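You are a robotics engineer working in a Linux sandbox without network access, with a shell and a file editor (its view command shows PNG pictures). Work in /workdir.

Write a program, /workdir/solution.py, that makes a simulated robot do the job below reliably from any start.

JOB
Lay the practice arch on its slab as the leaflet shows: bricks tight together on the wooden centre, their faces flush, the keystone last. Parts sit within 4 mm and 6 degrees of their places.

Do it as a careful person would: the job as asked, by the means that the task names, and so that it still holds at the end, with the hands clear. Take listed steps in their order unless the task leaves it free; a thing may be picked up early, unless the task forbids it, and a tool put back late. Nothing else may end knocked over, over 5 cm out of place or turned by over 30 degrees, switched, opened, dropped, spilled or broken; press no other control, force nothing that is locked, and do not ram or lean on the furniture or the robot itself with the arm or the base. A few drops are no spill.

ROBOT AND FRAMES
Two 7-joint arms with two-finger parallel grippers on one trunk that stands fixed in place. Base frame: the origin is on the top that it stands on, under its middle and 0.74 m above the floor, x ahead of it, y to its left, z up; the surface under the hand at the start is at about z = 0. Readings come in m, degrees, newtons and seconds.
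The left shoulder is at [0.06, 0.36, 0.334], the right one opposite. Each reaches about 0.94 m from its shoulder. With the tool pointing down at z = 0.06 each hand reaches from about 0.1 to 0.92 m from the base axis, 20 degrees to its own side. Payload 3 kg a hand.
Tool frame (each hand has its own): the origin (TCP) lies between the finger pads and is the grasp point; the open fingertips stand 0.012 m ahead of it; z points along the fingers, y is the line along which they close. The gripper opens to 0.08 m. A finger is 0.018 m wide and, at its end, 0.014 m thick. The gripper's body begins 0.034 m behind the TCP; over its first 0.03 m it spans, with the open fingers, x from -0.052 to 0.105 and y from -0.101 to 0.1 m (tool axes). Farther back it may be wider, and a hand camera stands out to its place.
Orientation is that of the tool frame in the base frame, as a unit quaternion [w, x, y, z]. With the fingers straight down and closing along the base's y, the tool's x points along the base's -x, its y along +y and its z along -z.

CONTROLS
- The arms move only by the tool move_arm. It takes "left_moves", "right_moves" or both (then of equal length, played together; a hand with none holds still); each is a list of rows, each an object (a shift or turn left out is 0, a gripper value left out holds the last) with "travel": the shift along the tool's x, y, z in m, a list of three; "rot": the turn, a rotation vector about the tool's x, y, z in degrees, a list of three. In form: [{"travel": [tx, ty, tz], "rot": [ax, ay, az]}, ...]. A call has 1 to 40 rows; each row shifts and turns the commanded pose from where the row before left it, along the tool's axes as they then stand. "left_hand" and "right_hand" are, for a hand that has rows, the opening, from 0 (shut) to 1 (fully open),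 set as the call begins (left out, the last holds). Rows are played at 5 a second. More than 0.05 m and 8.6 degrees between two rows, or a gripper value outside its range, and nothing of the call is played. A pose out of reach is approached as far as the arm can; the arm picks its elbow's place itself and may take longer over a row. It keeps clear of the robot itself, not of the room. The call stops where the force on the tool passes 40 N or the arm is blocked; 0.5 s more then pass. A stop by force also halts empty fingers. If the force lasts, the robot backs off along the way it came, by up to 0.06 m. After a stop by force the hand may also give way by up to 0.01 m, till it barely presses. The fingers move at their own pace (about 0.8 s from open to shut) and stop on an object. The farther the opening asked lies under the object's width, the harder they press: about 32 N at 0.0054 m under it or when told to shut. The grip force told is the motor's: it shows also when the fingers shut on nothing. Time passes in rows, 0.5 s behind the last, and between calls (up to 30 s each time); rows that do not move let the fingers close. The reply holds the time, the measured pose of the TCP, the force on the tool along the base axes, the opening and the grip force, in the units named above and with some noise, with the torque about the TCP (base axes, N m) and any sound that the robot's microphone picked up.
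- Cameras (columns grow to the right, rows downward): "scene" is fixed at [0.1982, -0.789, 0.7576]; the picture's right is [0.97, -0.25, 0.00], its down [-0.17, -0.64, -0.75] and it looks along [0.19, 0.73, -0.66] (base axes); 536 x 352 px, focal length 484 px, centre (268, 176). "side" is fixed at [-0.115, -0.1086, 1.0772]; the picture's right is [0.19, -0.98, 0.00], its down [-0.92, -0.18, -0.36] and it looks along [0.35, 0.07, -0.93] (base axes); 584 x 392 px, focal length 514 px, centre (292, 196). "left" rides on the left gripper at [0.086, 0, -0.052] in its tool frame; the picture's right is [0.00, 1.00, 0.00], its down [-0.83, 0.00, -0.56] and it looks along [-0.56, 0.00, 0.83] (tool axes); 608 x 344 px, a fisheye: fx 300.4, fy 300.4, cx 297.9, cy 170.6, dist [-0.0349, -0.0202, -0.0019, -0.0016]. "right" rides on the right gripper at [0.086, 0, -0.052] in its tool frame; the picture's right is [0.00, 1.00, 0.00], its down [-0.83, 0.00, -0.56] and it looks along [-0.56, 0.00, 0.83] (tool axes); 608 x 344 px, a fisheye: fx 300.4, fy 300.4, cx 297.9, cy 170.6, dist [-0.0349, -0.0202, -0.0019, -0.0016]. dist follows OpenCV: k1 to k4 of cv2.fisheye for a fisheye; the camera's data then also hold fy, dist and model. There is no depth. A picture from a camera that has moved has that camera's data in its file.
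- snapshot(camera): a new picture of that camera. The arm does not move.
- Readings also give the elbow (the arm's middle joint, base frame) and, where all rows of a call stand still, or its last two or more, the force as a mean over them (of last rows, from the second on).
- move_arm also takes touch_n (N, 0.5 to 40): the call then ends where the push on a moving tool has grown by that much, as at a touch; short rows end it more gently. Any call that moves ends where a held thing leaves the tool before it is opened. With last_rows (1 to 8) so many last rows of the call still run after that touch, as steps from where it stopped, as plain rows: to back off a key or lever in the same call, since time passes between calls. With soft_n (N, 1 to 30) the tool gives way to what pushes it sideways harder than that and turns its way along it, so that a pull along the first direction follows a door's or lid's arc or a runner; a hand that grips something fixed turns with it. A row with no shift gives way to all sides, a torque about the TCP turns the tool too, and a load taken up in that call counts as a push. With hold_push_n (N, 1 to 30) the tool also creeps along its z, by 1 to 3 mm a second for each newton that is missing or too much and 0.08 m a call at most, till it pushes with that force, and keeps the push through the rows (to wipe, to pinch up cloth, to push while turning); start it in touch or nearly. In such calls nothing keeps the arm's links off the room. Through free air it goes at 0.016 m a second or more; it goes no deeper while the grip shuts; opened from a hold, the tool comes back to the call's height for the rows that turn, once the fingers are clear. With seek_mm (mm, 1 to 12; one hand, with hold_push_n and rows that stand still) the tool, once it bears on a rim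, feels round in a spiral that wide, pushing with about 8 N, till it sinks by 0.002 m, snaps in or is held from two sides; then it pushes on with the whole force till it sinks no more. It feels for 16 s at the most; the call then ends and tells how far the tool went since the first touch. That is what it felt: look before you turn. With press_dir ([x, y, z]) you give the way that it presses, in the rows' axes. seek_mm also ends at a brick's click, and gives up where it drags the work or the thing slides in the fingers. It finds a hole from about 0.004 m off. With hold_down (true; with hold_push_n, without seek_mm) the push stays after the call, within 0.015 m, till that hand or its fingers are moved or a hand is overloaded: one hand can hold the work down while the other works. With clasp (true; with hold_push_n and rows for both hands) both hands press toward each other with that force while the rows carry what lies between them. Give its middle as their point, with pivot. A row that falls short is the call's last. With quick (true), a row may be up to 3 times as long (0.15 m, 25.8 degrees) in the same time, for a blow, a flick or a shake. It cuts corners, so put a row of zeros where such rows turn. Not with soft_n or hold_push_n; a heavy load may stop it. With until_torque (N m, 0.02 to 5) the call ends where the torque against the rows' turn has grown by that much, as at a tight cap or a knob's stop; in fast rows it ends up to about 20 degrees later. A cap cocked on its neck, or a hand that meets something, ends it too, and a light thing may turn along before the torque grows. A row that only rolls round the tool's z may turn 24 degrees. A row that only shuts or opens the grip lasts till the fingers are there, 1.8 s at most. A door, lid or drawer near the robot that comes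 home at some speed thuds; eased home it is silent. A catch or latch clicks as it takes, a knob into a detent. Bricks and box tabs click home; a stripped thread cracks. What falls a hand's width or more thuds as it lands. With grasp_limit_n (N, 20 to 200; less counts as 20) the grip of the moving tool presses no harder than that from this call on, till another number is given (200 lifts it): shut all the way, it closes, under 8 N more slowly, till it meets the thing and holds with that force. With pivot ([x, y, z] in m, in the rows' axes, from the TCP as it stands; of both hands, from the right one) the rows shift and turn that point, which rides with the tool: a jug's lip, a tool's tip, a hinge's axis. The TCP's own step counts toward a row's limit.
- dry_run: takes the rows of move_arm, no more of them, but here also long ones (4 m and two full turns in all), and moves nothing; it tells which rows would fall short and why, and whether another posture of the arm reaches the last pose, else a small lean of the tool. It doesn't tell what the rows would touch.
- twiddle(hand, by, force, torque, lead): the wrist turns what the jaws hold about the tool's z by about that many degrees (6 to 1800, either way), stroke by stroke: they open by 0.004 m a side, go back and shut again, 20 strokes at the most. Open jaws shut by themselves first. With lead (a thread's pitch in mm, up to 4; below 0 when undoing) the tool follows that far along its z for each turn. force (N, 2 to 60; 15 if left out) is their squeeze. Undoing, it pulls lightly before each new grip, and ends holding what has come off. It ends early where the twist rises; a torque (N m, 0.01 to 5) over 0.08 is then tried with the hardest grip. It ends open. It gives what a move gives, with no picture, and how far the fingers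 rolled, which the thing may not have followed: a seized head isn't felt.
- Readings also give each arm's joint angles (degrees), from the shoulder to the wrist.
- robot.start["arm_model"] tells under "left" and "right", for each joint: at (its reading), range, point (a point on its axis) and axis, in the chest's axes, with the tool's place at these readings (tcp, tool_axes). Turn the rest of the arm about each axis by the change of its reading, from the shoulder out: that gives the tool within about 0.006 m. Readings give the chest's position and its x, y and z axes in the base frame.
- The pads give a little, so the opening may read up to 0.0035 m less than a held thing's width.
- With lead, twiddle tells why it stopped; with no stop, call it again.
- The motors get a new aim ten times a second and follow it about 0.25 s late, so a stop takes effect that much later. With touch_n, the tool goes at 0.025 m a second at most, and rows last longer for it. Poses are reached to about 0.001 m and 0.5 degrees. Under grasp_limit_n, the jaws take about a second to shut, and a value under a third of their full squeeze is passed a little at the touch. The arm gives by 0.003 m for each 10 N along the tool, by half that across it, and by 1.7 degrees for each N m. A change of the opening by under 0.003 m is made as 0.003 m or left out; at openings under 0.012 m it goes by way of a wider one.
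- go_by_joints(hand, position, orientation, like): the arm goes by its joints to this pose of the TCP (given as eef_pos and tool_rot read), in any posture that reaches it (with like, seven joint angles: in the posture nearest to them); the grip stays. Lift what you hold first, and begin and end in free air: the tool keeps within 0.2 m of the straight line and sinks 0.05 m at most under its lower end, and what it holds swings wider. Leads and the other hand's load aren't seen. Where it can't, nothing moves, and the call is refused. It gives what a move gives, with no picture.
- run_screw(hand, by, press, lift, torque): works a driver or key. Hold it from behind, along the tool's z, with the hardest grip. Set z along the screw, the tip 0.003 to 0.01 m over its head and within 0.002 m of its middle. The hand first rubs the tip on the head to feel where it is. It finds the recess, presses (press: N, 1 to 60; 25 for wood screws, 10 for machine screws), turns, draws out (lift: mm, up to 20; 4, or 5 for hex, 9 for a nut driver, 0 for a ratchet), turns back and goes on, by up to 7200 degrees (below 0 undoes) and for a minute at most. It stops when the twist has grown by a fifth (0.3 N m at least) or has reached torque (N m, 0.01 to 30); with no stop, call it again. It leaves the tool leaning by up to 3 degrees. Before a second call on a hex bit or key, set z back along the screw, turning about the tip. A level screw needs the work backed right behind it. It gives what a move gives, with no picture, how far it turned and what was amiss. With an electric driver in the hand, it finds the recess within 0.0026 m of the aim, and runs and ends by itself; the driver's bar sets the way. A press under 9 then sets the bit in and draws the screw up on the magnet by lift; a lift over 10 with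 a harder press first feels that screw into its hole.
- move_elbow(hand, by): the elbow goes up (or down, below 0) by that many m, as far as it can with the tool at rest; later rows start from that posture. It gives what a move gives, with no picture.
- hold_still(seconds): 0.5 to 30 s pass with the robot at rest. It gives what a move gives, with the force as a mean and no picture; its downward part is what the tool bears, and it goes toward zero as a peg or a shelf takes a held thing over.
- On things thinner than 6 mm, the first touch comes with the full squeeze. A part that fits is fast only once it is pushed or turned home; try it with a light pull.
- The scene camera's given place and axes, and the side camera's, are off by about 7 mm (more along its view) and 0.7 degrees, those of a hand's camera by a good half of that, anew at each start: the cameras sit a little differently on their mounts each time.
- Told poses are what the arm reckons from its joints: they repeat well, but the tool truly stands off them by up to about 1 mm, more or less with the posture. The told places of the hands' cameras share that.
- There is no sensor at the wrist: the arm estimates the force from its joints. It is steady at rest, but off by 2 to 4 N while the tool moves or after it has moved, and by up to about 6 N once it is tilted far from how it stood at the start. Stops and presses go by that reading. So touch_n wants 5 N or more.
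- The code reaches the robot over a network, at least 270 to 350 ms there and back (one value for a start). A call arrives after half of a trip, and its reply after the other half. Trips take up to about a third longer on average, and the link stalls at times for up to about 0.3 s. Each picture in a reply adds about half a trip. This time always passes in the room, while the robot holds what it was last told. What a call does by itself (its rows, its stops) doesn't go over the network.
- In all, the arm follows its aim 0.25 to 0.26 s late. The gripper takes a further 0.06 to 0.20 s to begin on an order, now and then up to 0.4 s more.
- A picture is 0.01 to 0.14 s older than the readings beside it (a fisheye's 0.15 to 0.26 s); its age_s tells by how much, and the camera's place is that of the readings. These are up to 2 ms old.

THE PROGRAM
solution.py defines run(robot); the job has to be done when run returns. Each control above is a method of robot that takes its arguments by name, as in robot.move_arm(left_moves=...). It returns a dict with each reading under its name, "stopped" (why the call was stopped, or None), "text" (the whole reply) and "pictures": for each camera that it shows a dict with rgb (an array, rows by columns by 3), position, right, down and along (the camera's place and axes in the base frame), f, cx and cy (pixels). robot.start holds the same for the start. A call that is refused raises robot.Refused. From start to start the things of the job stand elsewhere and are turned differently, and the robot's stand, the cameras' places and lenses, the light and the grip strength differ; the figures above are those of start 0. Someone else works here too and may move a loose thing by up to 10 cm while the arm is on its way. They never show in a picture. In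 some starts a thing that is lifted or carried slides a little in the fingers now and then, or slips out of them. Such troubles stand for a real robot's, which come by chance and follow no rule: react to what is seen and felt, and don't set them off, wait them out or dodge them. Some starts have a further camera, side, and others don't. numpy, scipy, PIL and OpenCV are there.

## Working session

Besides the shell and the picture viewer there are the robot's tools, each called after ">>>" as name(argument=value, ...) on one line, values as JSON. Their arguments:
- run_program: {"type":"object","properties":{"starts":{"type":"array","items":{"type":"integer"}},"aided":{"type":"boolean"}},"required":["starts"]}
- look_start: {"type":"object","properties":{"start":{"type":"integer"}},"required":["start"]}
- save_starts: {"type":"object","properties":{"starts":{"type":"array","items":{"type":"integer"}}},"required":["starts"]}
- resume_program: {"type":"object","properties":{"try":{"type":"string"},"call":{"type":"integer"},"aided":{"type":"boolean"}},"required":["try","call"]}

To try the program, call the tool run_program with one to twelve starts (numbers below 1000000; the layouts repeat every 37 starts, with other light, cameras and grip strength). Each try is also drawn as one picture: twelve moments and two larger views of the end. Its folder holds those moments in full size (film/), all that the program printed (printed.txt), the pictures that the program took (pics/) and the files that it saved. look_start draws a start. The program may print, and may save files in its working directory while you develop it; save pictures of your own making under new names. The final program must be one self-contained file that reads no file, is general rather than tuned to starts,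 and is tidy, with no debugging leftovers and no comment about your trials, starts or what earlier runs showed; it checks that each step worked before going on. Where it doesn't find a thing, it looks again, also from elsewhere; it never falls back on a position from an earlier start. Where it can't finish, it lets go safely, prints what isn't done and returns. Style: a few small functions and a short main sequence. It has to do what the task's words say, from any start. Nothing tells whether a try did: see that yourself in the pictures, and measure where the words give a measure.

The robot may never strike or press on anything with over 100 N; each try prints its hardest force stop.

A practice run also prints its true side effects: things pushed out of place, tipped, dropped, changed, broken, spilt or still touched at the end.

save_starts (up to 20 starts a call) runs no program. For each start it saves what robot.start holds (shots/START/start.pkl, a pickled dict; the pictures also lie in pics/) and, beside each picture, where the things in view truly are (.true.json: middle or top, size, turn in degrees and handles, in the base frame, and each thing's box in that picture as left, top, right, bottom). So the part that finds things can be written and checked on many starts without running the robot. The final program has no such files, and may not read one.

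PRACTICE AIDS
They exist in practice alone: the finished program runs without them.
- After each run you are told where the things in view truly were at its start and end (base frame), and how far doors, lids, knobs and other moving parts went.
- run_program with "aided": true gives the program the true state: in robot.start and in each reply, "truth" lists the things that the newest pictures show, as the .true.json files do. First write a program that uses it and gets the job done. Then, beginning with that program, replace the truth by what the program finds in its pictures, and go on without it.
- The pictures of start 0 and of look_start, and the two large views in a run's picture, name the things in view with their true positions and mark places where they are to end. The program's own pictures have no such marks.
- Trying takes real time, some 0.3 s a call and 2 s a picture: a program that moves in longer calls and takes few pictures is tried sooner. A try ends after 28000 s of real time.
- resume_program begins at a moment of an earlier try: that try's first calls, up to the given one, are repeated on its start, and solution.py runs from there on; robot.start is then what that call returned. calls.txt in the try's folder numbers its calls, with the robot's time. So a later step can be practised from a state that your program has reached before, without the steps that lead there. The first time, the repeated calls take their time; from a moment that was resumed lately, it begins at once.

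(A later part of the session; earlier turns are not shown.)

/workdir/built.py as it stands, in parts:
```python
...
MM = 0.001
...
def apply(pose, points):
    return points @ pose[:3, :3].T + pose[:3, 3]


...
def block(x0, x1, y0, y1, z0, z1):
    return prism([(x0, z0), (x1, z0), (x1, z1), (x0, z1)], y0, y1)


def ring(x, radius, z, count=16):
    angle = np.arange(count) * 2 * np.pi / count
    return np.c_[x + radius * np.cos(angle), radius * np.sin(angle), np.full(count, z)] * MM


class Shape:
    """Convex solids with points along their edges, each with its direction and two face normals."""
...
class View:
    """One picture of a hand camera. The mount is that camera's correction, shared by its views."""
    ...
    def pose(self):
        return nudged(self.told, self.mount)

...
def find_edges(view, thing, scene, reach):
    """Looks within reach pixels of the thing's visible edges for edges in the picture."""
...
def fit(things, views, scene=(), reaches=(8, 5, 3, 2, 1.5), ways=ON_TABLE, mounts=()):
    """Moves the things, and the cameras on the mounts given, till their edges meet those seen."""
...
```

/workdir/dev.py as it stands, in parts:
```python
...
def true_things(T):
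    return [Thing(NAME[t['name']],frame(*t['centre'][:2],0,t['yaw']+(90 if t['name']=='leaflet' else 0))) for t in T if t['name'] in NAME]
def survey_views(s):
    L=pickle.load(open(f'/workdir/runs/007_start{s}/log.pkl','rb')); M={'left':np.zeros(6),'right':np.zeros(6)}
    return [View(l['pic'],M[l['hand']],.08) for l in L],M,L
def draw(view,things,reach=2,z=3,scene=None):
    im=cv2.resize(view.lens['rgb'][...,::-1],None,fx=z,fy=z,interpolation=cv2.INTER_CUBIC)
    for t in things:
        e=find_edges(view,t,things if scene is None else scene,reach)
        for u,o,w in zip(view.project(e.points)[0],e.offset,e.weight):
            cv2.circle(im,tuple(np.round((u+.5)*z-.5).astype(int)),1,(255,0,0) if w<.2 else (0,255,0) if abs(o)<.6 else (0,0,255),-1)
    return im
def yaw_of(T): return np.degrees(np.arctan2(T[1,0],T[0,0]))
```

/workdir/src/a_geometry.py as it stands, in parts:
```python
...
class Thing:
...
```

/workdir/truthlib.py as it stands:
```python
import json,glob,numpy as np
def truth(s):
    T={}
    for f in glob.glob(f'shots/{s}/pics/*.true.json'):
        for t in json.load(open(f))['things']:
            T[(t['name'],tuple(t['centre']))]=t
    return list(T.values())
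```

```bash
cd /workdir && ls runs | tail -8 && cat runs/009_start7/log.txt | cut -c1-200 | tail -120; cat t9.py
```

```text
007_start6
007_start7
007_start8
008_start23
009_start2
009_start24
009_start28
009_start7
 234.1 c113 v27    mv left F [-2.0, -0.4, 2.1] w 0.0458 21.0 q [ 29  26   0 138   0  17  23] elbow z 0.584
 235.4 c115 v28 refit pier (-0.5 -0.4 -0.6 | -0.4 -0.1 -0.0) rating 0.65 z 0.3
 244.6 c121 v29    truth pier brick [0.341, 0.11, 0.118] 81.0 0
 244.6 c121 v29 refit pier (-0.1 0.0 -0.1 | 0.1 0.2 -0.1) rating 0.65 z 101.6
 244.6 c121 v29 refit slab (-1.3 -1.7 0.3 | 0.0 -0.0 0.3) rating 0.74 z 0.0
 244.6 c121 v29 AIM pier (1.4 1.7 75.5 | 0.0 0.4 -0.8)
 246.2 c122 v29    mv left F [0.2, 0.7, -2.3] w 0.0458 20.6 q [ 36  -3   8 158   0  25 -54] elbow z 0.6539
 247.5 c124 v30 refit pier (0.0 -0.0 0.0 | -0.1 -0.1 0.0) rating 0.65 z 102.3
 247.5 c124 v30 refit slab (-0.2 0.9 0.2 | 0.0 -0.0 -0.3) rating 0.71 z 0.3
 247.5 c124 v30 AIM pier (0.9 -0.6 75.9 | -0.2 -0.0 0.3)
 249.3 c125 v30    mv left F [0.7, 0.6, -1.3] w 0.0458 20.7 q [ 36  -1   8 158   0  24 -53] elbow z 0.652
 250.7 c127 v31    truth pier brick [0.343, 0.108, 0.111] 82.0 0
 250.7 c127 v31 refit pier (-0.0 -0.0 0.0 | -0.0 0.0 -0.0) rating 0.66 z 94.0
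 250.7 c127 v31 refit slab (0.2 -0.5 0.0 | 0.0 -0.0 0.1) rating 0.71 z 0.3
 250.7 c127 v31 AIM pier (-0.3 -0.1 67.6 | -0.2 -0.0 0.2)
 255.3 c128 v31    STOP left stopped in row 14 (left hand): the force on the tool changed by as much as was asked; the commanded pose now lies on the row's line, as far along as the tool got [-0.5, 0.
 256.6 c130 v32    truth pier brick [0.342, 0.109, 0.044] 82.0 1
 256.6 c130 v32 refit pier (-0.9 0.0 0.0 | -0.1 -0.4 0.1) rating 0.46 z 27.5
 256.6 c130 v32 refit slab (-0.1 0.1 0.2 | 0.1 0.0 -0.2) rating 0.65 z 0.4
 256.6 c130 v32 SEATED pier (-0.4 0.7 1.0 | -0.0 -0.4 0.5)
 262.2 c134 v33 refit slab (0.5 0.5 -0.1 | -0.0 -0.0 -0.0) rating 0.84 z 0.3
 262.2 c134 v33 refit pier (-0.9 0.6 0.2 | 0.5 1.7 -0.2) rating 0.66 z 27.8
 262.2 c134 v33 RELEASED pier (-2.2 0.5 1.3 | 0.6 1.2 -0.2)
 262.2 c135 v33 PLAN left skewback [ 0.065 -0.108  0.   ] -> [ 0.307 -0.131  0.06 ] place cost 0.0 grasp [10.  0. 26.] lean/pitch [0. 0.]
 269.6 c139 v34 refit skewback (0.8 -0.8 0.5 | 0.0 -0.0 0.4) rating 0.86 z 0.5
 273.3 c140 v34    mv left F [-1.2, 0.1, 1.6] w 0.0538 0.1 q [ 43  27  41 138 -40  27  45] elbow z 0.589
 274.6 c142 v35 refit skewback (0.2 0.1 -0.2 | 0.0 -0.0 0.0) rating 0.78 z 0.3
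 277.6 c143 v35    mv left F [-1.0, -0.4, 0.7] w 0.0538 0.2 q [ 49  32  34 136 -47  24  50] elbow z 0.5658
 279.2 c144 v35    mv left F [-1.1, -0.4, 0.9] w 0.0461 20.4 q [ 48  32  34 136 -47  24  49] elbow z 0.5648
 280.5 c146 v36 refit skewback (0.4 0.4 -2.2 | -0.1 0.4 -0.3) rating 0.66 z 0.5
 288.7 c152 v37    truth skewback [0.306, -0.13, 0.124] -98.0 1
 288.7 c152 v37 refit skewback (0.1 0.1 -0.2 | 0.2 0.1 0.2) rating 0.68 z 104.5
 288.7 c152 v37 refit slab (-0.8 -0.4 0.6 | -0.0 0.0 0.1) rating 0.80 z 0.9
 288.7 c152 v37 AIM skewback (-0.6 -1.6 43.8 | 0.4 -0.1 -0.0)
 290.4 c153 v37    mv left F [-1.4, 0.2, -2.5] w 0.0461 21.5 q [ 12  31  52 124 -36  42 -10] elbow z 0.58
 291.7 c155 v38 refit skewback (0.0 0.0 -0.0 | 0.1 0.0 0.1) rating 0.69 z 105.7
 291.7 c155 v38 refit slab (0.2 -0.1 -0.1 | -0.0 -0.0 -0.0) rating 0.79 z 0.8
 291.7 c155 v38 AIM skewback (-0.3 0.4 45.0 | -0.1 -0.0 0.1)
 293.6 c156 v38    mv left F [-1.7, 0.6, -0.8] w 0.0461 20.8 q [ 13  32  51 124 -37  42  -9] elbow z 0.5759
 294.9 c158 v39    truth skewback [0.308, -0.132, 0.117] -98.0 0
 294.9 c158 v39 refit skewback (-0.0 0.0 0.0 | 0.0 -0.0 0.1) rating 0.74 z 98.0
 294.9 c158 v39 refit slab (-0.3 0.1 0.1 | -0.0 -0.0 -0.0) rating 0.81 z 0.9
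 294.9 c158 v39 AIM skewback (0.5 0.3 37.3 | -0.1 -0.1 0.2)
 298.0 c159 v39    mv left F [-2.0, -0.4, -1.6] w 0.0461 20.5 q [ 17  36  46 123 -42  38  -7] elbow z 0.558
 299.3 c161 v40    truth skewback [0.308, -0.13, 0.08] -99.0 0
 299.3 c161 v40 refit skewback (0.0 -0.0 0.2 | 0.1 0.5 0.0) rating 0.65 z 61.6
 299.3 c161 v40 refit slab (0.2 -0.1 0.1 | 0.0 -0.0 -0.0) rating 0.85 z 1.0
 299.3 c161 v40 SEATED skewback (-0.8 0.1 0.8 | 0.0 0.6 -0.3)
 304.7 c165 v41 refit slab (0.1 0.1 -0.0 | -0.0 -0.0 -0.1) rating 0.82 z 1.0
 304.7 c165 v41 refit skewback (-1.4 -0.3 0.3 | -0.2 -1.8 -0.0) rating 0.83 z 61.8
 304.7 c165 v41 RELEASED skewback (-0.7 0.2 1.0 | -0.2 -1.0 -0.3)
 312.5 c168 v41    dry: right hand would fall short: row 10, 11 (row 10: the arm would meet the robot's body; short by 0.089 m and 0.0 degrees; another posture of the arm reaches the last pose)
 312.5 c169 v41    dry: right hand would fall short: row 10, 11, 12 (row 10: the arm would meet the robot's body; short by 0.012 m and 0.0 degrees; another posture of the arm reaches the last pose)
 312.5 c170 v41    dry: right hand would fall short: row 10, 11, 12 (row 10: the arm would meet the robot's body; short by 0.095 m and 0.0 degrees; another posture of the arm reaches the last pose)
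 312.5 c171 v41 PLAN right skewback [0.148 0.2   0.   ] -> [0.343 0.108 0.061] place cost 1.5 grasp [10.  0. 26.] lean/pitch [  0. -16.]
 323.7 c175 v42 refit skewback (0.1 1.0 0.3 | -0.0 -0.0 -0.2) rating 0.84 z 0.3
 327.7 c176 v42    mv right F [0.4, 1.6, 0.3] w 0.0538 0.1 q [ 17  57  60 116 -47  47 101] elbow z 0.4688
 329.0 c178 v43 refit skewback (-0.1 0.0 -0.2 | -0.0 -0.0 -0.0) rating 0.80 z 0.1
 332.1 c179 v43    mv right F [0.3, 2.6, 0.1] w 0.0538 0.2 q [ 21  60  55 114 -50  43 103] elbow z 0.4508
 333.9 c180 v43    mv right F [1.4, 1.8, -0.4] w 0.0461 21.1 q [ 20  61  56 114 -50  44 103] elbow z 0.448
 335.2 c182 v44 refit skewback (-0.2 1.1 -0.7 | -0.6 -0.3 -0.3) rating 0.66 z -0.1
 344.2 c188 v45    truth skewback [0.344, 0.107, 0.127] 82.0 0
 344.2 c188 v45 refit skewback (0.2 0.1 0.2 | 0.1 0.0 0.1) rating 0.69 z 108.3
 344.2 c188 v45 refit slab (1.1 1.3 -0.4 | -0.1 0.0 0.0) rating 0.79 z 0.5
 344.2 c188 v45 AIM skewback (-0.5 -1.3 47.5 | -0.0 -0.3 -0.2)
 345.9 c189 v45    mv right F [-0.7, 0.5, -2.1] w 0.0461 20.7 q [  0  59  72 108 -58  82  14] elbow z 0.476
 347.2 c191 v46 refit skewback (-0.0 0.0 0.0 | 0.0 -0.0 0.1) rating 0.69 z 105.2
 347.2 c191 v46 refit slab (0.1 -0.2 -0.4 | -0.1 0.0 0.1) rating 0.80 z 0.2
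 347.2 c191 v46 AIM skewback (-0.5 -0.5 44.9 | 0.2 0.2 0.3)
 349.0 c192 v46    mv right F [2.0, 0.9, -1.6] w 0.0461 21.2 q [  1  59  72 109 -59  80  15] elbow z 0.4741
 350.4 c194 v47    truth skewback [0.342, 0.109, 0.117] 82.0 0
 350.4 c194 v47 refit skewback (0.1 -0.0 -0.0 | 0.1 0.5 -0.0) rating 0.68 z 97.4
 350.4 c194 v47 refit slab (-0.2 0.1 -0.1 | -0.1 0.0 -0.0) rating 0.81 z 0.1
 350.4 c194 v47 AIM skewback (0.7 0.3 37.1 | 0.2 0.2 -0.2)
 353.4 c195 v47    mv right F [-0.4, 1.2, 1.1] w 0.0461 21.3 q [  3  61  68 109 -62  78  16] elbow z 0.4601
 354.7 c197 v48    truth skewback [0.343, 0.108, 0.08] 82.0 0
 354.7 c197 v48 refit skewback (-0.5 -0.0 -0.1 | -0.0 -0.8 -0.0) rating 0.71 z 61.1
 354.7 c197 v48 refit slab (0.2 0.0 0.0 | -0.0 -0.0 0.0) rating 0.82 z 0.1
 354.7 c197 v48 SEATED skewback (-0.6 -0.6 0.7 | -0.2 -0.3 0.3)
 360.1 c201 v49 refit slab (0.3 -0.1 -0.0 | -0.0 -0.0 -0.0) rating 0.72 z 0.1
 360.1 c201 v49 refit skewback (1.1 -0.1 1.7 | 0.2 -1.0 0.1) rating 0.84 z 61.3
 360.1 c201 v49 RELEASED skewback (-0.6 -0.6 1.0 | 0.1 -1.0 0.4)
 368.8 c203 v49 PLAN left brick [0.458 0.233 0.   ] -> [0.335 0.061 0.068] place cost 1.8 grasp [ 0.  0. 40.] lean/pitch [0. 8.]
 376.1 c206 v50 refit brick (-0.6 -0.4 0.0 | -0.0 -0.0 0.3) rating 0.81 z 0.0
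 380.1 c207 v50    mv left F [-1.4, 0.2, 1.2] w 0.0541 0.1 q [ -11   12   22  154  -44   10 -119] elbow z 0.628
 381.4 c209 v51 refit brick (0.1 -0.0 -0.2 | -0.0 0.0 0.0) rating 0.80 z -0.2
 384.3 c210 v51    mv left F [-1.9, -0.2, 0.4] w 0.0541 0.0 q [  -2   20   10  149  -61    6 -104] elbow z 0.6019
 386.0 c211 v51    mv left F [-1.9, -0.3, 0.3] w 0.0458 20.9 q [  -2   20   10  149  -61    6 -104] elbow z 0.6021
 387.3 c213 v52 refit brick (-0.5 -0.4 -0.0 | -0.1 -0.1 -0.2) rating 0.60 z -0.0
 396.7 c219 v53    truth arch brick [0.342, 0.116, 0.137] -99.0 39
 396.7 c219 v53 refit brick (-0.1 0.0 -0.0 | 0.1 0.4 0.2) rating 0.72 z 116.6
 396.7 c219 v53 refit slab (-0.9 -0.3 -0.1 | 0.1 0.0 -0.2) rating 0.75 z 0.0
 396.7 c219 v53 AIM brick (0.4 0.9 62.0 | -0.2 0.5 0.0)
 398.5 c220 v53    mv left F [-1.2, 0.3, -0.9] w 0.0458 20.7 q [   1  -11   36  162   74   34 -127] elbow z 0.6571
 399.8 c222 v54 refit brick (-0.0 -0.0 0.0 | 0.0 -0.1 0.0) rating 0.75 z 117.2
 399.8 c222 v54 refit slab (0.1 -0.2 -0.1 | 0.1 0.0 0.1) rating 0.72 z -0.0
 399.8 c222 v54 AIM brick (-0.3 0.4 62.5 | 0.2 -0.0 -0.1)
 403.5 c223 v54    mv left F [-2.6, -0.9, 1.4] w 0.0458 20.9 q [   4    2   39  157   82   24 -134] elbow z 0.648
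 404.9 c225 v55    truth arch brick [0.339, 0.085, 0.099] -98.0 38
 404.9 c225 v55 refit brick (0.4 -0.1 -0.1 | -0.2 -0.7 -0.0) rating 0.66 z 77.5
 404.9 c225 v55 refit slab (-0.6 1.0 -0.0 | 0.0 0.0 -0.6) rating 0.53 z -0.1
 404.9 c225 v55 AIM brick (0.5 -0.6 12.7 | -0.3 -0.5 0.4)
 406.9 c226 v55    mv left F [-2.8, -1.7, 7.2] w 0.0458 21.1 q [   5    5   39  156   85   22 -137] elbow z 0.6431
 408.2 c228 v56    truth arch brick [0.337, 0.077, 0.09] -99.0 39
 408.2 c228 v56 refit brick (0.0 -0.0 -0.0 | -0.0 -0.4 -0.1) rating 0.38 z 69.0
 408.2 c228 v56 CRASH Traceback (most recent call last):
  File "solution.py", line 845, in run
    _run(proxy)
    ~~~~^^^^^^^
  File "solution.py", line 746, in run
    put(plan, scene)
    ~~~^^^^^^^^^^^^^
  File "solution.py", line 722, in put
    check_load(arm, view, scene)
    ~~~~~~~~~~^^^^^^^^^^^^^^^^^^
  File "solution.py", line 677, in check_load
    raise Trouble(f"the {arm.load.kind} is not seen in the fingers")
<run_path>.Trouble: the brick is not seen in the fingers

 408.2 c228 v56 real 416 cpu 55
from dev import *
import sys
class FakeRobot:
    def __init__(s,n): s.start=pickle.load(open(f'shots/{n}/start.pkl','rb'))
def full_truth(s):
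    T=true_things(truth(s)); return [Thing('stand',t.pose) if t.kind=='leaflet' else t for t in T]
for s in (map(int,sys.argv[1:]) if len(sys.argv)>1 else range(37)):
    T=full_truth(s); arms=[Arm(FakeRobot(s),n) for n in('left','right')]; slab=T[0]; assert slab.kind=='slab'
    out=[]; t0=time.time(); xmax=0
    for kind,places in STEPS:
        places=list(places)
        while places:
            parts=[t for t in T if t.kind==kind and t.place is None]
            if not parts: out.append('('+kind+' unseen)'); pl=places.pop(); t=Thing(kind,slab.pose@pl); t.place=pl; T.append(t); continue
            p=next(ranked(direct_plans(arms,parts,places,slab),T),None)
            if p is None:
                out.append(f'**{kind}{parts[0].pose[:2,3]}**'); p=Plan(None,parts[0],None,slab.pose@places[0],places[0])
            else:
                pit=np.degrees(np.arcsin(abs(p.grasp[1,2]))); out.append(f'{kind[0]}{p.arm.name[0].upper()}{ranked.cost:.0f}'+(f'(L{pit:.0f})' if pit>1 else ''))
                xmax=max(xmax,apply(p.part.pose@p.grasp,HAND.corners)[:,0].max())
            p.part.pose,p.part.place=p.goal,p.place; places=[x for x in places if x is not p.place]
    print(s,round(time.time()-t0),' '.join(out),'xmax',round(xmax,2),round(xmax-[t for t in T if t.kind=='stand'][0].pose[0,3],2),flush=True)
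```

View /workdir/start0/pics/000_scene.png

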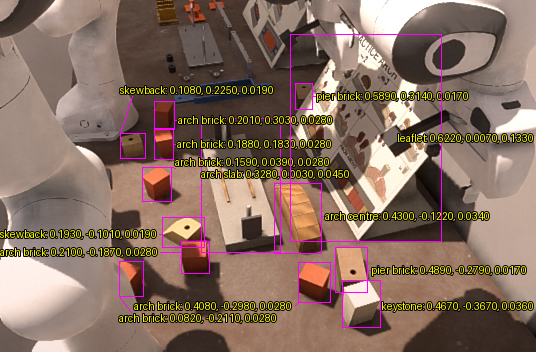

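```bash
cd /workdir && cat runs/009_start2/log.txt | cut -c1-250 | head -12;  tail -8 runs/009_start2/log.txt | cut -c1-250; python - <<'E'
import pickle,numpy as np
np.set_printoptions(precision=3,suppress=True,linewidth=200)
s=pickle.load(open('shots/2/start.pkl','rb'))
for h in ('left','right'):
    m=s['arm_model'][h]
    print(h, type(m))
    print(m if not isinstance(m,dict) else {k:v for k,v in m.items()})
L=pickle.load(open('runs/009_start2/log.pkl','rb'))
for v in L['views'][8:]:
    r=v['reading']; print(v['hand'],np.round(r['left_joint angles']),r['left_elbow'],np.round(r['right_joint angles']),r['right_elbow'])
E
tail -5 runs/009_start2/calls.txt | cut -c1-300
```

```text
  82.1 c41 v9 PLAN right centre [ 0.465 -0.027  0.   ] -> [ 0.351 -0.031  0.026] place cost 0.9 grasp [ 0.  0. 50.] lean/pitch [0. 8.]
 119.5 c44 v10 refit centre (-0.1 -0.9 0.6 | 0.0 -0.0 -0.1) rating 0.82 z 0.6
 124.3 c45 v10    mv right F [1.0, 0.2, 1.7] w 0.054 0.2 q [ 38  22   3 128 -14  35 -45] elbow z 0.5948
 125.6 c47 v11 refit centre (-0.1 -0.3 0.3 | 0.0 -0.0 0.0) rating 0.78 z 1.0
 128.6 c48 v11    mv right F [0.4, 0.1, 2.3] w 0.054 0.1 q [ 38  27   2 128 -15  30 -44] elbow z 0.5779
 130.4 c49 v11    mv right F [-0.2, 0.5, 2.6] w 0.0459 38.8 q [ 38  27   2 128 -15  30 -43] elbow z 0.5779
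 131.8 c51 v12 refit centre (-0.8 -0.9 0.3 | 0.4 0.1 0.1) rating 0.74 z 1.2
 138.8 c57 v13    truth arch centre [0.352, -0.031, 0.101] -90.0 0
 138.8 c57 v13 refit centre (-0.1 -0.1 0.1 | -0.2 0.4 0.1) rating 0.73 z 68.3
 138.8 c57 v13 refit slab (-0.0 -0.7 0.7 | 0.0 -0.0 0.1) rating 0.67 z 0.7
 138.8 c57 v13 AIM centre (-1.2 0.3 41.6 | -0.2 0.7 0.2)
 140.4 c58 v13    mv right F [0.2, 1.7, 0.4] w 0.0459 38.8 q [ 42   9   7 144 -12  35 -30] elbow z 0.634
    pick(plan, scene)
    ~~~~^^^^^^^^^^^^^
  File "solution.py", line 693, in pick
    arm, part, grasp = plan[:3]
                       ~~~~^^^^
TypeError: 'NoneType' object is not subscriptable

 217.4 c149 v25 real 328 cpu 58
left <class 'dict'>
{'at': [5.24, -11.69, 4.91, 139.4, 1.19, 52.34, 9.27], 'range': [[-164.0, 164.0], [-99.0, 99.0], [-164.0, 164.0], [6.0, 174.0], [-164.0, 164.0], [-33.0, 179.0], [-209.0, 119.0]], 'point': [[0.06, 0.36, 0.0], [0.06, 0.36, 0.0], [-0.0038, 0.3658, 0.3095], [0.0758, 0.3515, 0.3261], [0.425, 0.2926, 0.1563], [0.425, 0.2926, 0.1563], [0.5117, 0.2784, 0.0492]], 'axis': [[0.0, 0.0, -1.0], [0.0913, 0.9958, 0.0], [0.2018, -0.0185, -0.9793], [0.1744, 0.9845, 0.0173], [-0.7804, 0.1275, 0.6121], [0.162, 0.9868, 0.001], [0.0012, -0.0012, 1.0]], 'slides': [False, False, False, False, False, False, False], 'tcp': [0.5116, 0.2786, -0.0508], 'tool_axes': [[-1.0, 0.001, 0.0012], [0.001, 1.0, 0.0012], [-0.0012, 0.0012, -1.0]]}
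right <class 'dict'>
{'at': [10.16, -12.65, 6.05, 135.67, 1.6, 56.94, 15.2], 'range': [[-164.0, 164.0], [-99.0, 99.0], [-164.0, 164.0], [6.0, 174.0], [-164.0, 164.0], [-33.0, 179.0], [-209.0, 119.0]], 'point': [[0.06, -0.36, 0.0], [0.06, -0.36, 0.0], [-0.0081, -0.3722, 0.3084], [0.0692, -0.3495, 0.3263], [0.4225, -0.2512, 0.1858], [0.4225, -0.2512, 0.1858], [0.5074, -0.2281, 0.0788]], 'axis': [[0.0, 0.0, 1.0], [-0.1764, 0.9843, 0.0], [-0.2155, -0.0386, 0.9757], [-0.2766, 0.9607, -0.0231], [0.8086, 0.2197, -0.5458], [-0.2621, 0.9651, 0.0003], [-0.0004, 0.0002, -1.0]], 'slides': [False, False, False, False, False, False, False], 'tcp': [0.5073, -0.2281, -0.0212], 'tool_axes': [[-1.0, 0.0001, 0.0004], [0.0001, 1.0, 0.0002], [-0.0004, 0.0002, -1.0]]}
right [-22. -37. -30. 141. -18.  73. -29.] [-0.078, 0.3472, 0.6301] [  45.  -32.   -1.  149.   -7.   62. -124.] [-0.0062, -0.4301, 0.6459]
right [-22. -37. -30. 141. -18.  73. -29.] [-0.078, 0.3472, 0.6301] [ 22.   8.  11. 101.   5.  97.  19.] [0.1712, -0.2979, 0.6351]
right [-22. -37. -30. 141. -18.  73. -29.] [-0.078, 0.3472, 0.6301] [ 39.  15.   3. 128. -11.  42. -47.] [0.183, -0.255, 0.6179]
right [-22. -37. -30. 141. -18.  73. -29.] [-0.078, 0.3472, 0.6301] [ 38.  22.   3. 128. -14.  35. -45.] [0.2112, -0.235, 0.5948]
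right [-22. -37. -30. 141. -18.  73. -29.] [-0.078, 0.3472, 0.6301] [ 38.  27.   2. 128. -15.  30. -43.] [0.229, -0.2231, 0.5779]
right [-22. -37. -30. 141. -18.  73. -29.] [-0.078, 0.3472, 0.6301] [ 42.   8.   7. 144. -11.  34. -31.] [0.1469, -0.2681, 0.635]
right [-22. -37. -30. 141. -18.  73. -29.] [-0.078, 0.3472, 0.6301] [ 42.   8.   7. 144. -12.  35. -30.] [0.1479, -0.2671, 0.634]
right [-22. -37. -30. 141. -18.  73. -29.] [-0.078, 0.3472, 0.6301] [ 42.  13.   6. 144. -14.  30. -28.] [0.165, -0.253, 0.624]
right [-22. -37. -30. 141. -18.  73. -29.] [-0.078, 0.3472, 0.6301] [ 42.  14.   6. 144. -15.  29. -28.] [0.172, -0.2471, 0.619]
right [-22. -37. -30. 141. -18.  73. -29.] [-0.078, 0.3472, 0.6301] [ 42.   2.   9. 141.  -8.  44. -32.] [0.119, -0.2889, 0.647]
right [-22. -37. -30. 141. -18.  73. -29.] [-0.078, 0.3472, 0.6301] [ 57.  44.   5.  83.  -4.  53. -67.] [0.205, -0.121, 0.5029]
right [-22. -37. -30. 141. -18.  73. -29.] [-0.078, 0.3472, 0.6301] [ 57.  50.   5.  82.  -5.  48. -66.] [0.2129, -0.1079, 0.474]
right [-22. -37. -30. 141. -18.  73. -29.] [-0.078, 0.3472, 0.6301] [ 58.  55.   5.  81.  -6.  45. -66.] [0.2181, -0.0992, 0.4501]
right [-22. -37. -30. 141. -18.  73. -29.] [-0.078, 0.3472, 0.6301] [ 42.  -6.  -3. 162.  -1.  25. -50.] [0.101, -0.3298, 0.657]
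right [-22. -37. -30. 141. -18.  73. -29.] [-0.078, 0.3472, 0.6301] [ 41.  -5.  -3. 161.  -2.  25. -49.] [0.1021, -0.329, 0.6559]
right [-22. -37. -30. 141. -18.  73. -29.] [-0.078, 0.3472, 0.6301] [ 41.  -4.  -3. 161.  -1.  23. -49.] [0.109, -0.3231, 0.6547]
right [-22. -37. -30. 141. -18.  73. -29.] [-0.078, 0.3472, 0.6301] [ 43.  11.  -4. 160.   3.  10. -53.] [0.1661, -0.2691, 0.6291]
right [-22. -37. -30. 141. -18.  73. -29.] [-0.078, 0.3472, 0.6301] [ 43. -10.  -5. 161.  -2.  29. -49.] [0.0839, -0.3479, 0.6599]
145 234.5 s dry_run
146 235.4 s dry_run
147 236.0 s dry_run
148 237.7 s dry_run
149 238.3 s dry_run
```

```bash
cd /workdir && grep -n -A6 "RELEASED pier" runs/009_start2/log.txt | cut -c1-330; grep "dry:" runs/009_start2/log.txt | cut -c20-330 | sort | uniq -c | sort -rn | head; python - <<'E'
from dev import *
for t in truth(2): print(t['name'],t['centre'],t['yaw'])
E
```

```text
61: 211.6 c107 v25 RELEASED pier (-3.2 0.9 -0.0 | 2.0 -0.2 0.1)
62- 217.4 c110 v25    dry: left hand would fall short: row 8, 9, 10, 11, 12 (row 8: the arm would meet the other arm; short by 0.01 m and 0.0 degrees; another posture of the arm reaches the last pose)
63- 217.4 c111 v25    dry: left hand would fall short: row 8, 9, 10, 11, 12 (row 8: the arm would meet the other arm; short by 0.032 m and 1.0 degrees; another posture of the arm reaches the last pose)
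64- 217.4 c112 v25    dry: left hand would fall short: row 8, 9, 10, 11, 12 (row 8: the arm would meet the other arm; short by 0.01 m and 0.0 degrees; another posture of the arm reaches the last pose)
65- 217.4 c113 v25    dry: left hand would fall short: row 8, 9, 10, 11, 12 (row 8: the arm would meet the other arm; short by 0.016 m and 0.0 degrees; another posture of the arm reaches the last pose)
66- 217.4 c114 v25    dry: left hand would fall short: row 8, 9, 10, 11, 12 (row 8: the arm would meet the other arm; short by 0.04 m and 1.0 degrees; another posture of the arm reaches the last pose)
67- 217.4 c115 v25    dry: left hand would fall short: row 8, 9, 10, 11, 12 (row 8: the arm would meet the other arm; short by 0.009 m and 0.0 degrees; another posture of the arm reaches the last pose)
      3 dry: left hand would fall short: row 10, 11 (row 10: the arm would meet the robot's body; short by 0.084 m and 0.0 degrees; another posture of the arm reaches the last pose)
      2 ry: left hand would fall short: row 8, 9, 10, 11, 12 (row 8: the arm would meet the other arm; short by 0.009 m and 0.0 degrees; another posture of the arm reaches the last pose)
      2 dry: left hand would fall short: row 8, 9, 10, 11, 12 (row 8: the arm would meet the other arm; short by 0.04 m and 1.0 degrees; another posture of the arm reaches the last pose)
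      2 dry: left hand would fall short: row 8, 9, 10, 11, 12 (row 8: the arm would meet the other arm; short by 0.01 m and 0.0 degrees; another posture of the arm reaches the last pose)
      2 dry: left hand would fall short: row 10, 11 (row 10: the arm would meet the robot's body; short by 0.081 m and 0.0 degrees; another posture of the arm reaches the last pose)
      2 dry: left hand would fall short: row 10, 11 (row 10: the arm would meet the robot's body; short by 0.071 m and 0.0 degrees; another posture of the arm reaches the last pose)
      2 dry: left hand would fall short: row 10, 11 (row 10: the arm would meet the robot's body; short by 0.066 m and 0.0 degrees; another posture of the arm reaches the last pose)
      1 ry: left hand would fall short: row 8, 9, 10, 11, 12, 13 (row 8: the arm would meet the other arm; short by 0.033 m and 5.0 degrees; another posture of the arm reaches the last pose)
      1 ry: left hand would fall short: row 8, 9, 10, 11, 12 (row 8: the arm would meet the other arm; short by 0.03 m and 1.0 degrees; another posture of the arm reaches the last pose)
      1 ry: left hand would fall short: row 8, 9, 10, 11, 12 (row 8: the arm would meet the other arm; short by 0.016 m and 0.0 degrees; another posture of the arm reaches the last pose)
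arch slab [0.352, -0.032, 0.045] -91.0
arch centre [0.465, -0.028, 0.034] -83.0
pier brick [0.421, 0.258, 0.017] -49.0
skewback [0.188, 0.274, 0.019] 51.0
pier brick [0.143, -0.218, 0.017] 157.0
skewback [0.475, -0.201, 0.019] 26.0
arch brick [0.336, 0.21, 0.028] -15.0
arch brick [0.45, 0.155, 0.028] -9.0
arch brick [0.208, 0.023, 0.028] 110.0
arch brick [0.214, -0.072, 0.028] 51.0
arch brick [0.382, -0.445, 0.028] -64.0
arch brick [0.31, -0.364, 0.028] 105.0
keystone [0.659, -0.205, 0.036] -59.0
leaflet [0.63, 0.083, 0.133] -90.0
filling collar [0.377, 0.41, 0.01] 0.0
wing nut [0.372, 0.505, 0.012] -10.0
```

```bash
cd /workdir && cat >> dev.py <<'E'
def load_run(d):
    L=pickle.load(open(f'/workdir/runs/{d}/log.pkl','rb')); out=[]
    for v in L['views']:
        p=dict(v['pic']); p['rgb']=cv2.imdecode(p['rgb'],1)
        w=View(p,L['mounts'][v['hand']].copy(),v['reading'][v['hand']+'_width']); w.log=v; out.append(w)
    return out
def fitted(view,which=2):
    T={}
    for f in view.log.get('fits',[]):
        T[f[0]]=Thing(f[0],f[which])
        for i,(k,p) in enumerate(f[3]): T[(k,i)]=Thing(k,p)
    return list(T.values())
def show(d,ns,z=2,name='v/a.png',reach=2):
    V=load_run(d); ims=[draw(V[n],fitted(V[n]),reach=reach,z=z) for n in ns]
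    cv2.imwrite('/workdir/'+name,np.vstack(ims))
E
python - <<'E'
from dev import *
show('009_start2',[25]);show('009_start7',[56],name='v/b.png')
cv2.imwrite('v/a.png',np.vstack([cv2.imread('v/a.png'),cv2.imread('v/b.png')]))
E
```

```text
(no output)
```

View /workdir/v/a.png

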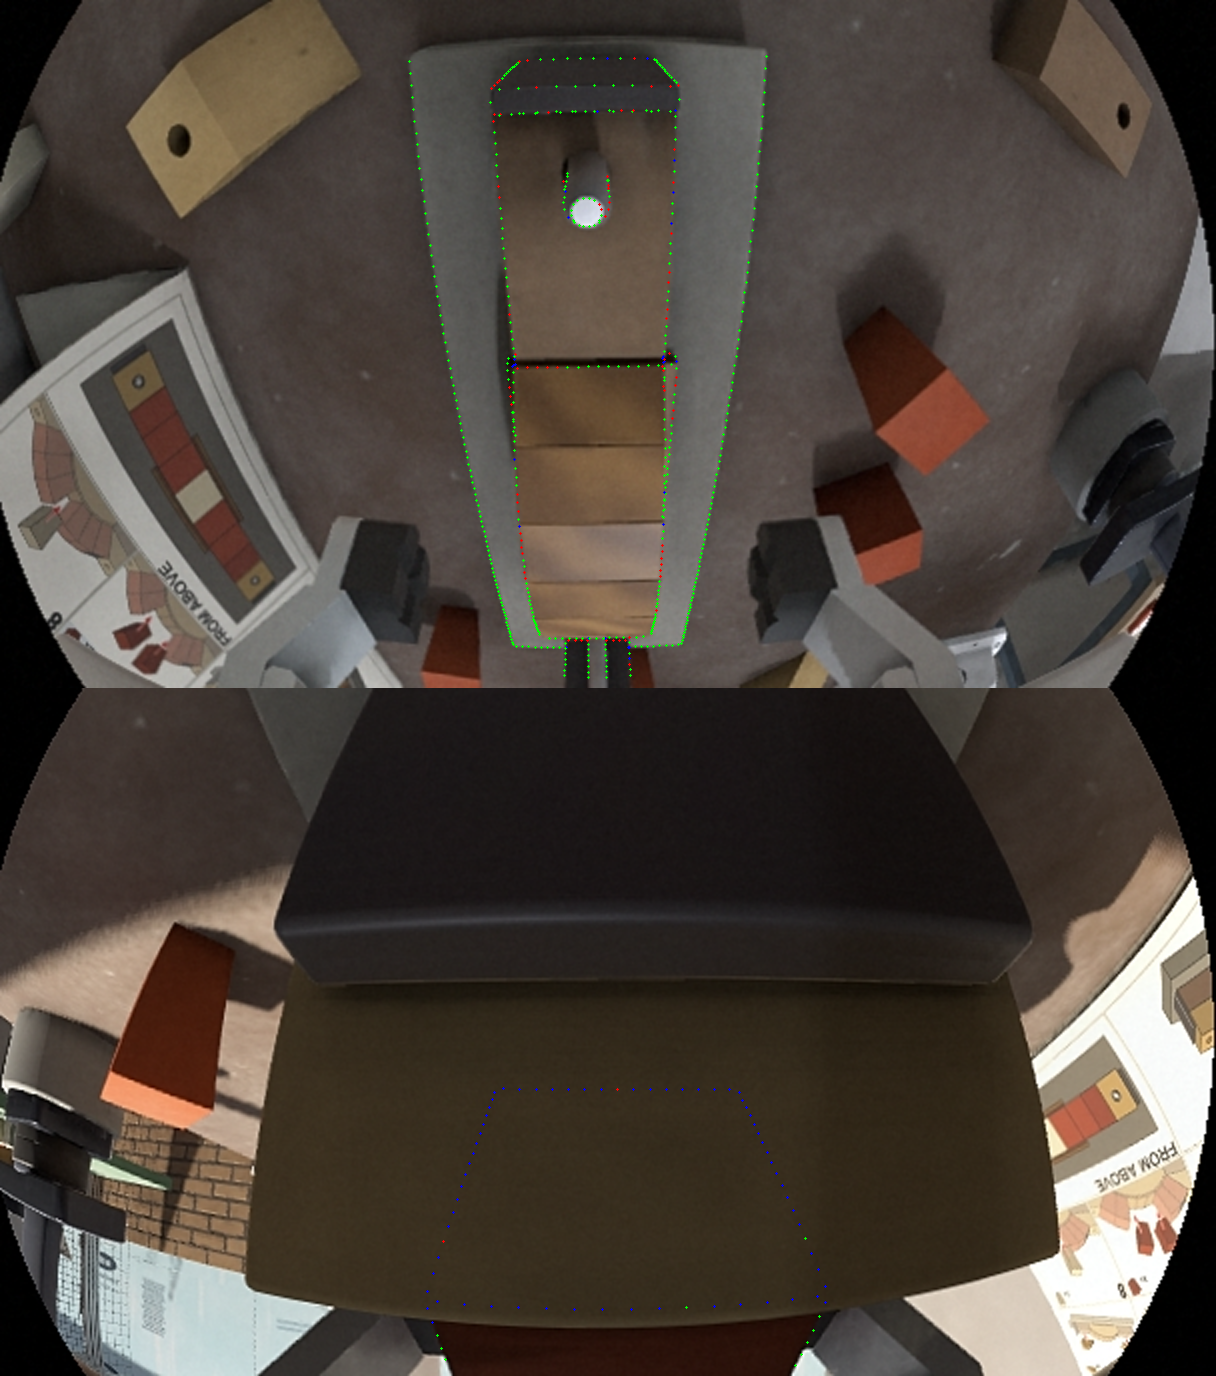

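```bash
cd /workdir && export OMP_NUM_THREADS=1 && python - <<'E'
from dev import *
for s in range(37):
    T=truth(s); L=[t for t in T if t['name']=='leaflet']; P=[t for t in true_things(T) if t.kind not in('leaflet',)]
    sl=P[0]
    xm=max(apply(p.pose,p.shape.corners)[:,0].max() for p in P)
    print(s,'slab',sl.pose[:2,3],round(yaw_of(sl.pose)),'leaf',[(t['centre'][:2],t['yaw']) for t in L],'xmax-leaf %.3f'%(xm-L[0]['centre'][0]),end=' | ' if s%2==0 else '\n')
E
cat > t11.py <<'E'
from dev import *
import built
# global fit of slab dimensions over all logged views with an empty or loaded hand
P0=dict(L=171.5,W=54.7,H=26,p0=161,p1=166.6,pw=20,ph=82.5,rl=59.8,r0=26.5,r1=31,rh=32.8,px=140,pr=5.1,pz=84.5,tr=3.4,tz=89)
def mk(p):
    g=type('g',(),p); solids=[block(-g.L,g.L,-g.W,g.W,0,g.H)]
    for s in (1,-1):
        solids+=[block(s*g.p0,s*g.p1,-g.pw,g.pw,g.H,g.ph),block(-g.rl,g.rl,s*g.r0,s*g.r1,g.H,g.rh),np.vstack([ring(s*g.px,g.pr,g.H),ring(s*g.px,g.pr,g.pz),ring(s*g.px,g.tr,g.tz)])]
    return Shape(solids,spacing=4*MM)
data=[]
for s in (0,1,2,3,4,5,6,7,8,13,17,23):
    V,M,L=survey_views(s); T=true_things(truth(s)); T=[Thing('stand',t.pose) if t.kind=='leaflet' else t for t in T]
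    mov=[t for t in T if t.kind!='stand']
    fit(mov[:1],V,T,reaches=(10,8,5,3),mounts=list(M.values())); fit(mov,V,T,reaches=(3,2,1.5,1.5),mounts=list(M.values()))
    data.append((V,T))
for key in P0:
    res=[]
    for d in (-1.5,-1,-.5,0,.5,1,1.5):
        sh=mk({**P0,key:P0[key]+d}); tot=0
        for V,T in data:
            T[0].shape=sh
            for v in V:
                e=find_edges(v,T[0],T,1.5); tot+=e.weight@np.exp(-.5*(e.offset/.5)**2)
        res.append(tot)
    print(key,P0[key],np.round(np.array(res)-res[3]))
E
python t11.py
```

```text
0 slab [0.33 0.  ] -91 leaf [([0.622, 0.007], -88.0)] xmax-leaf -0.004 | 1 slab [ 0.36 -0.05] -88 leaf [([0.631, -0.027], -92.0)] xmax-leaf -0.024
2 slab [ 0.35 -0.03] -91 leaf [([0.63, 0.083], -90.0)] xmax-leaf 0.059 | 3 slab [ 0.35 -0.43] -91 leaf [([0.625, -0.459], -90.0)] xmax-leaf -0.109
4 slab [ 0.35 -0.12] -87 leaf [([0.646, -0.224], -90.0)] xmax-leaf -0.097 | 5 slab [ 0.34 -0.05] -90 leaf [([0.621, -0.087], -87.0)] xmax-leaf -0.123
6 slab [ 0.35 -0.01] -85 leaf [([0.625, 0.022], -94.0)] xmax-leaf -0.066 | 7 slab [ 0.33 -0.01] -98 leaf [([0.641, -0.025], -90.0)] xmax-leaf -0.130
8 slab [ 0.33 -0.05] -88 leaf [([0.641, 0.057], -91.0)] xmax-leaf -0.069 | 9 slab [0.36 0.07] -90 leaf [([0.635, 0.049], -93.0)] xmax-leaf -0.127
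10 slab [ 0.36 -0.05] -85 leaf [([0.648, -0.004], -89.0)] xmax-leaf -0.120 | 11 slab [ 0.38 -0.  ] -92 leaf [([0.649, -0.016], -91.0)] xmax-leaf -0.125
12 slab [0.36 0.  ] -93 leaf [([0.642, -0.021], -91.0)] xmax-leaf -0.096 | 13 slab [0.22 0.11] -1 leaf [([0.647, -0.021], -89.0)] xmax-leaf -0.098
14 slab [ 0.37 -0.04] -89 leaf [([0.641, -0.025], -90.0)] xmax-leaf -0.112 | 15 slab [ 0.36 -0.01] -92 leaf [([0.64, 0.057], -91.0)] xmax-leaf -0.114
16 slab [0.36 0.03] -90 leaf [([0.646, 0.009], -88.0)] xmax-leaf -0.122 | 17 slab [0.32 0.02] 90 leaf [([0.573, 0.032], -90.0)] xmax-leaf 0.010
18 slab [ 0.37 -0.06] -91 leaf [([0.618, -0.006], -89.0)] xmax-leaf -0.118 | 19 slab [ 0.35 -0.05] -93 leaf [([0.639, -0.071], -90.0)] xmax-leaf -0.079
20 slab [ 0.35 -0.19] -91 leaf [([0.618, -0.198], -90.0)] xmax-leaf -0.055 | 21 slab [0.37 0.06] -92 leaf [([0.636, 0.067], -90.0)] xmax-leaf -0.135
22 slab [0.31 0.18] -88 leaf [([0.567, 0.152], -89.0)] xmax-leaf -0.117 | 23 slab [ 0.36 -0.53] -90 leaf [([0.641, 0.215], -90.0)] xmax-leaf -0.125
24 slab [ 0.34 -0.01] -97 leaf [([0.637, 0.004], -86.0)] xmax-leaf -0.081 | 25 slab [ 0.39 -0.2 ] -92 leaf [([0.641, -0.225], -90.0)] xmax-leaf -0.091
26 slab [ 0.35 -0.01] -88 leaf [([0.646, -0.029], -90.0)] xmax-leaf -0.113 | 27 slab [ 0.36 -0.3 ] -90 leaf [([0.616, -0.292], -90.0)] xmax-leaf -0.046
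28 slab [ 0.34 -0.03] -86 leaf [([0.637, 0.075], -93.0)] xmax-leaf -0.065 | 29 slab [ 0.34 -0.15] -86 leaf [([0.63, -0.163], -90.0)] xmax-leaf -0.000
30 slab [0.39 0.01] -90 leaf [([0.645, 0.005], -90.0)] xmax-leaf -0.132 | 31 slab [ 0.35 -0.03] -88 leaf [([0.641, 0.015], -87.0)] xmax-leaf -0.118
32 slab [0.37 0.02] 91 leaf [([0.641, -0.025], -90.0)] xmax-leaf -0.105 | 33 slab [ 0.37 -0.15] -91 leaf [([0.62, -0.14], -92.0)] xmax-leaf -0.061
34 slab [ 0.37 -0.01] -90 leaf [([0.634, -0.046], -92.0)] xmax-leaf -0.075 | 35 slab [0.38 0.08] -85 leaf [([0.641, 0.075], -90.0)] xmax-leaf -0.118
36 slab [0.35 0.03] -88 leaf [([0.644, 0.081], -90.0)] xmax-leaf -0.102 | L 171.5 [-1344.  -939.  -388.     0.    24.  -344.  -891.]
W 54.7 [-5708. -3707. -1288.     0.  -777. -3073. -5256.]
H 26 [-1854. -1045.  -405.     0.   108.  -262.  -753.]
p0 161 [-1040.  -680.  -253.     0.    84.  -104.  -399.]
p1 166.6 [-384. -155.   26.    0. -195. -563. -925.]
pw 20 [ -666.    85.   268.     0.  -597. -1231. -1516.]
ph 82.5 [-376. -190.  -49.    0.  -61. -225. -447.]
rl 59.8 [-176. -156.   32.    0.  -75. -160.  -97.]
r0 26.5 [-803. -912. -420.    0. -106. -482. -817.]
r1 31 [-520.  -63.  150.    0. -401. -823. -980.]
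rh 32.8 [-351. -157.  -12.    0.  -73. -237. -455.]
px 140 [-1349.  -755.  -224.     0.  -193.  -710. -1357.]
pr 5.1 [-1481.  -934.  -305.     0.  -287. -1010. -1628.]
pz 84.5 [ -79. -160. -127.    0.   23.   74.   59.]
tr 3.4 [ -987.  -643.  -208.     0.  -197.  -663. -1109.]
tz 89 [-305. -144.  -43.    0.  -47. -183. -257.]
```

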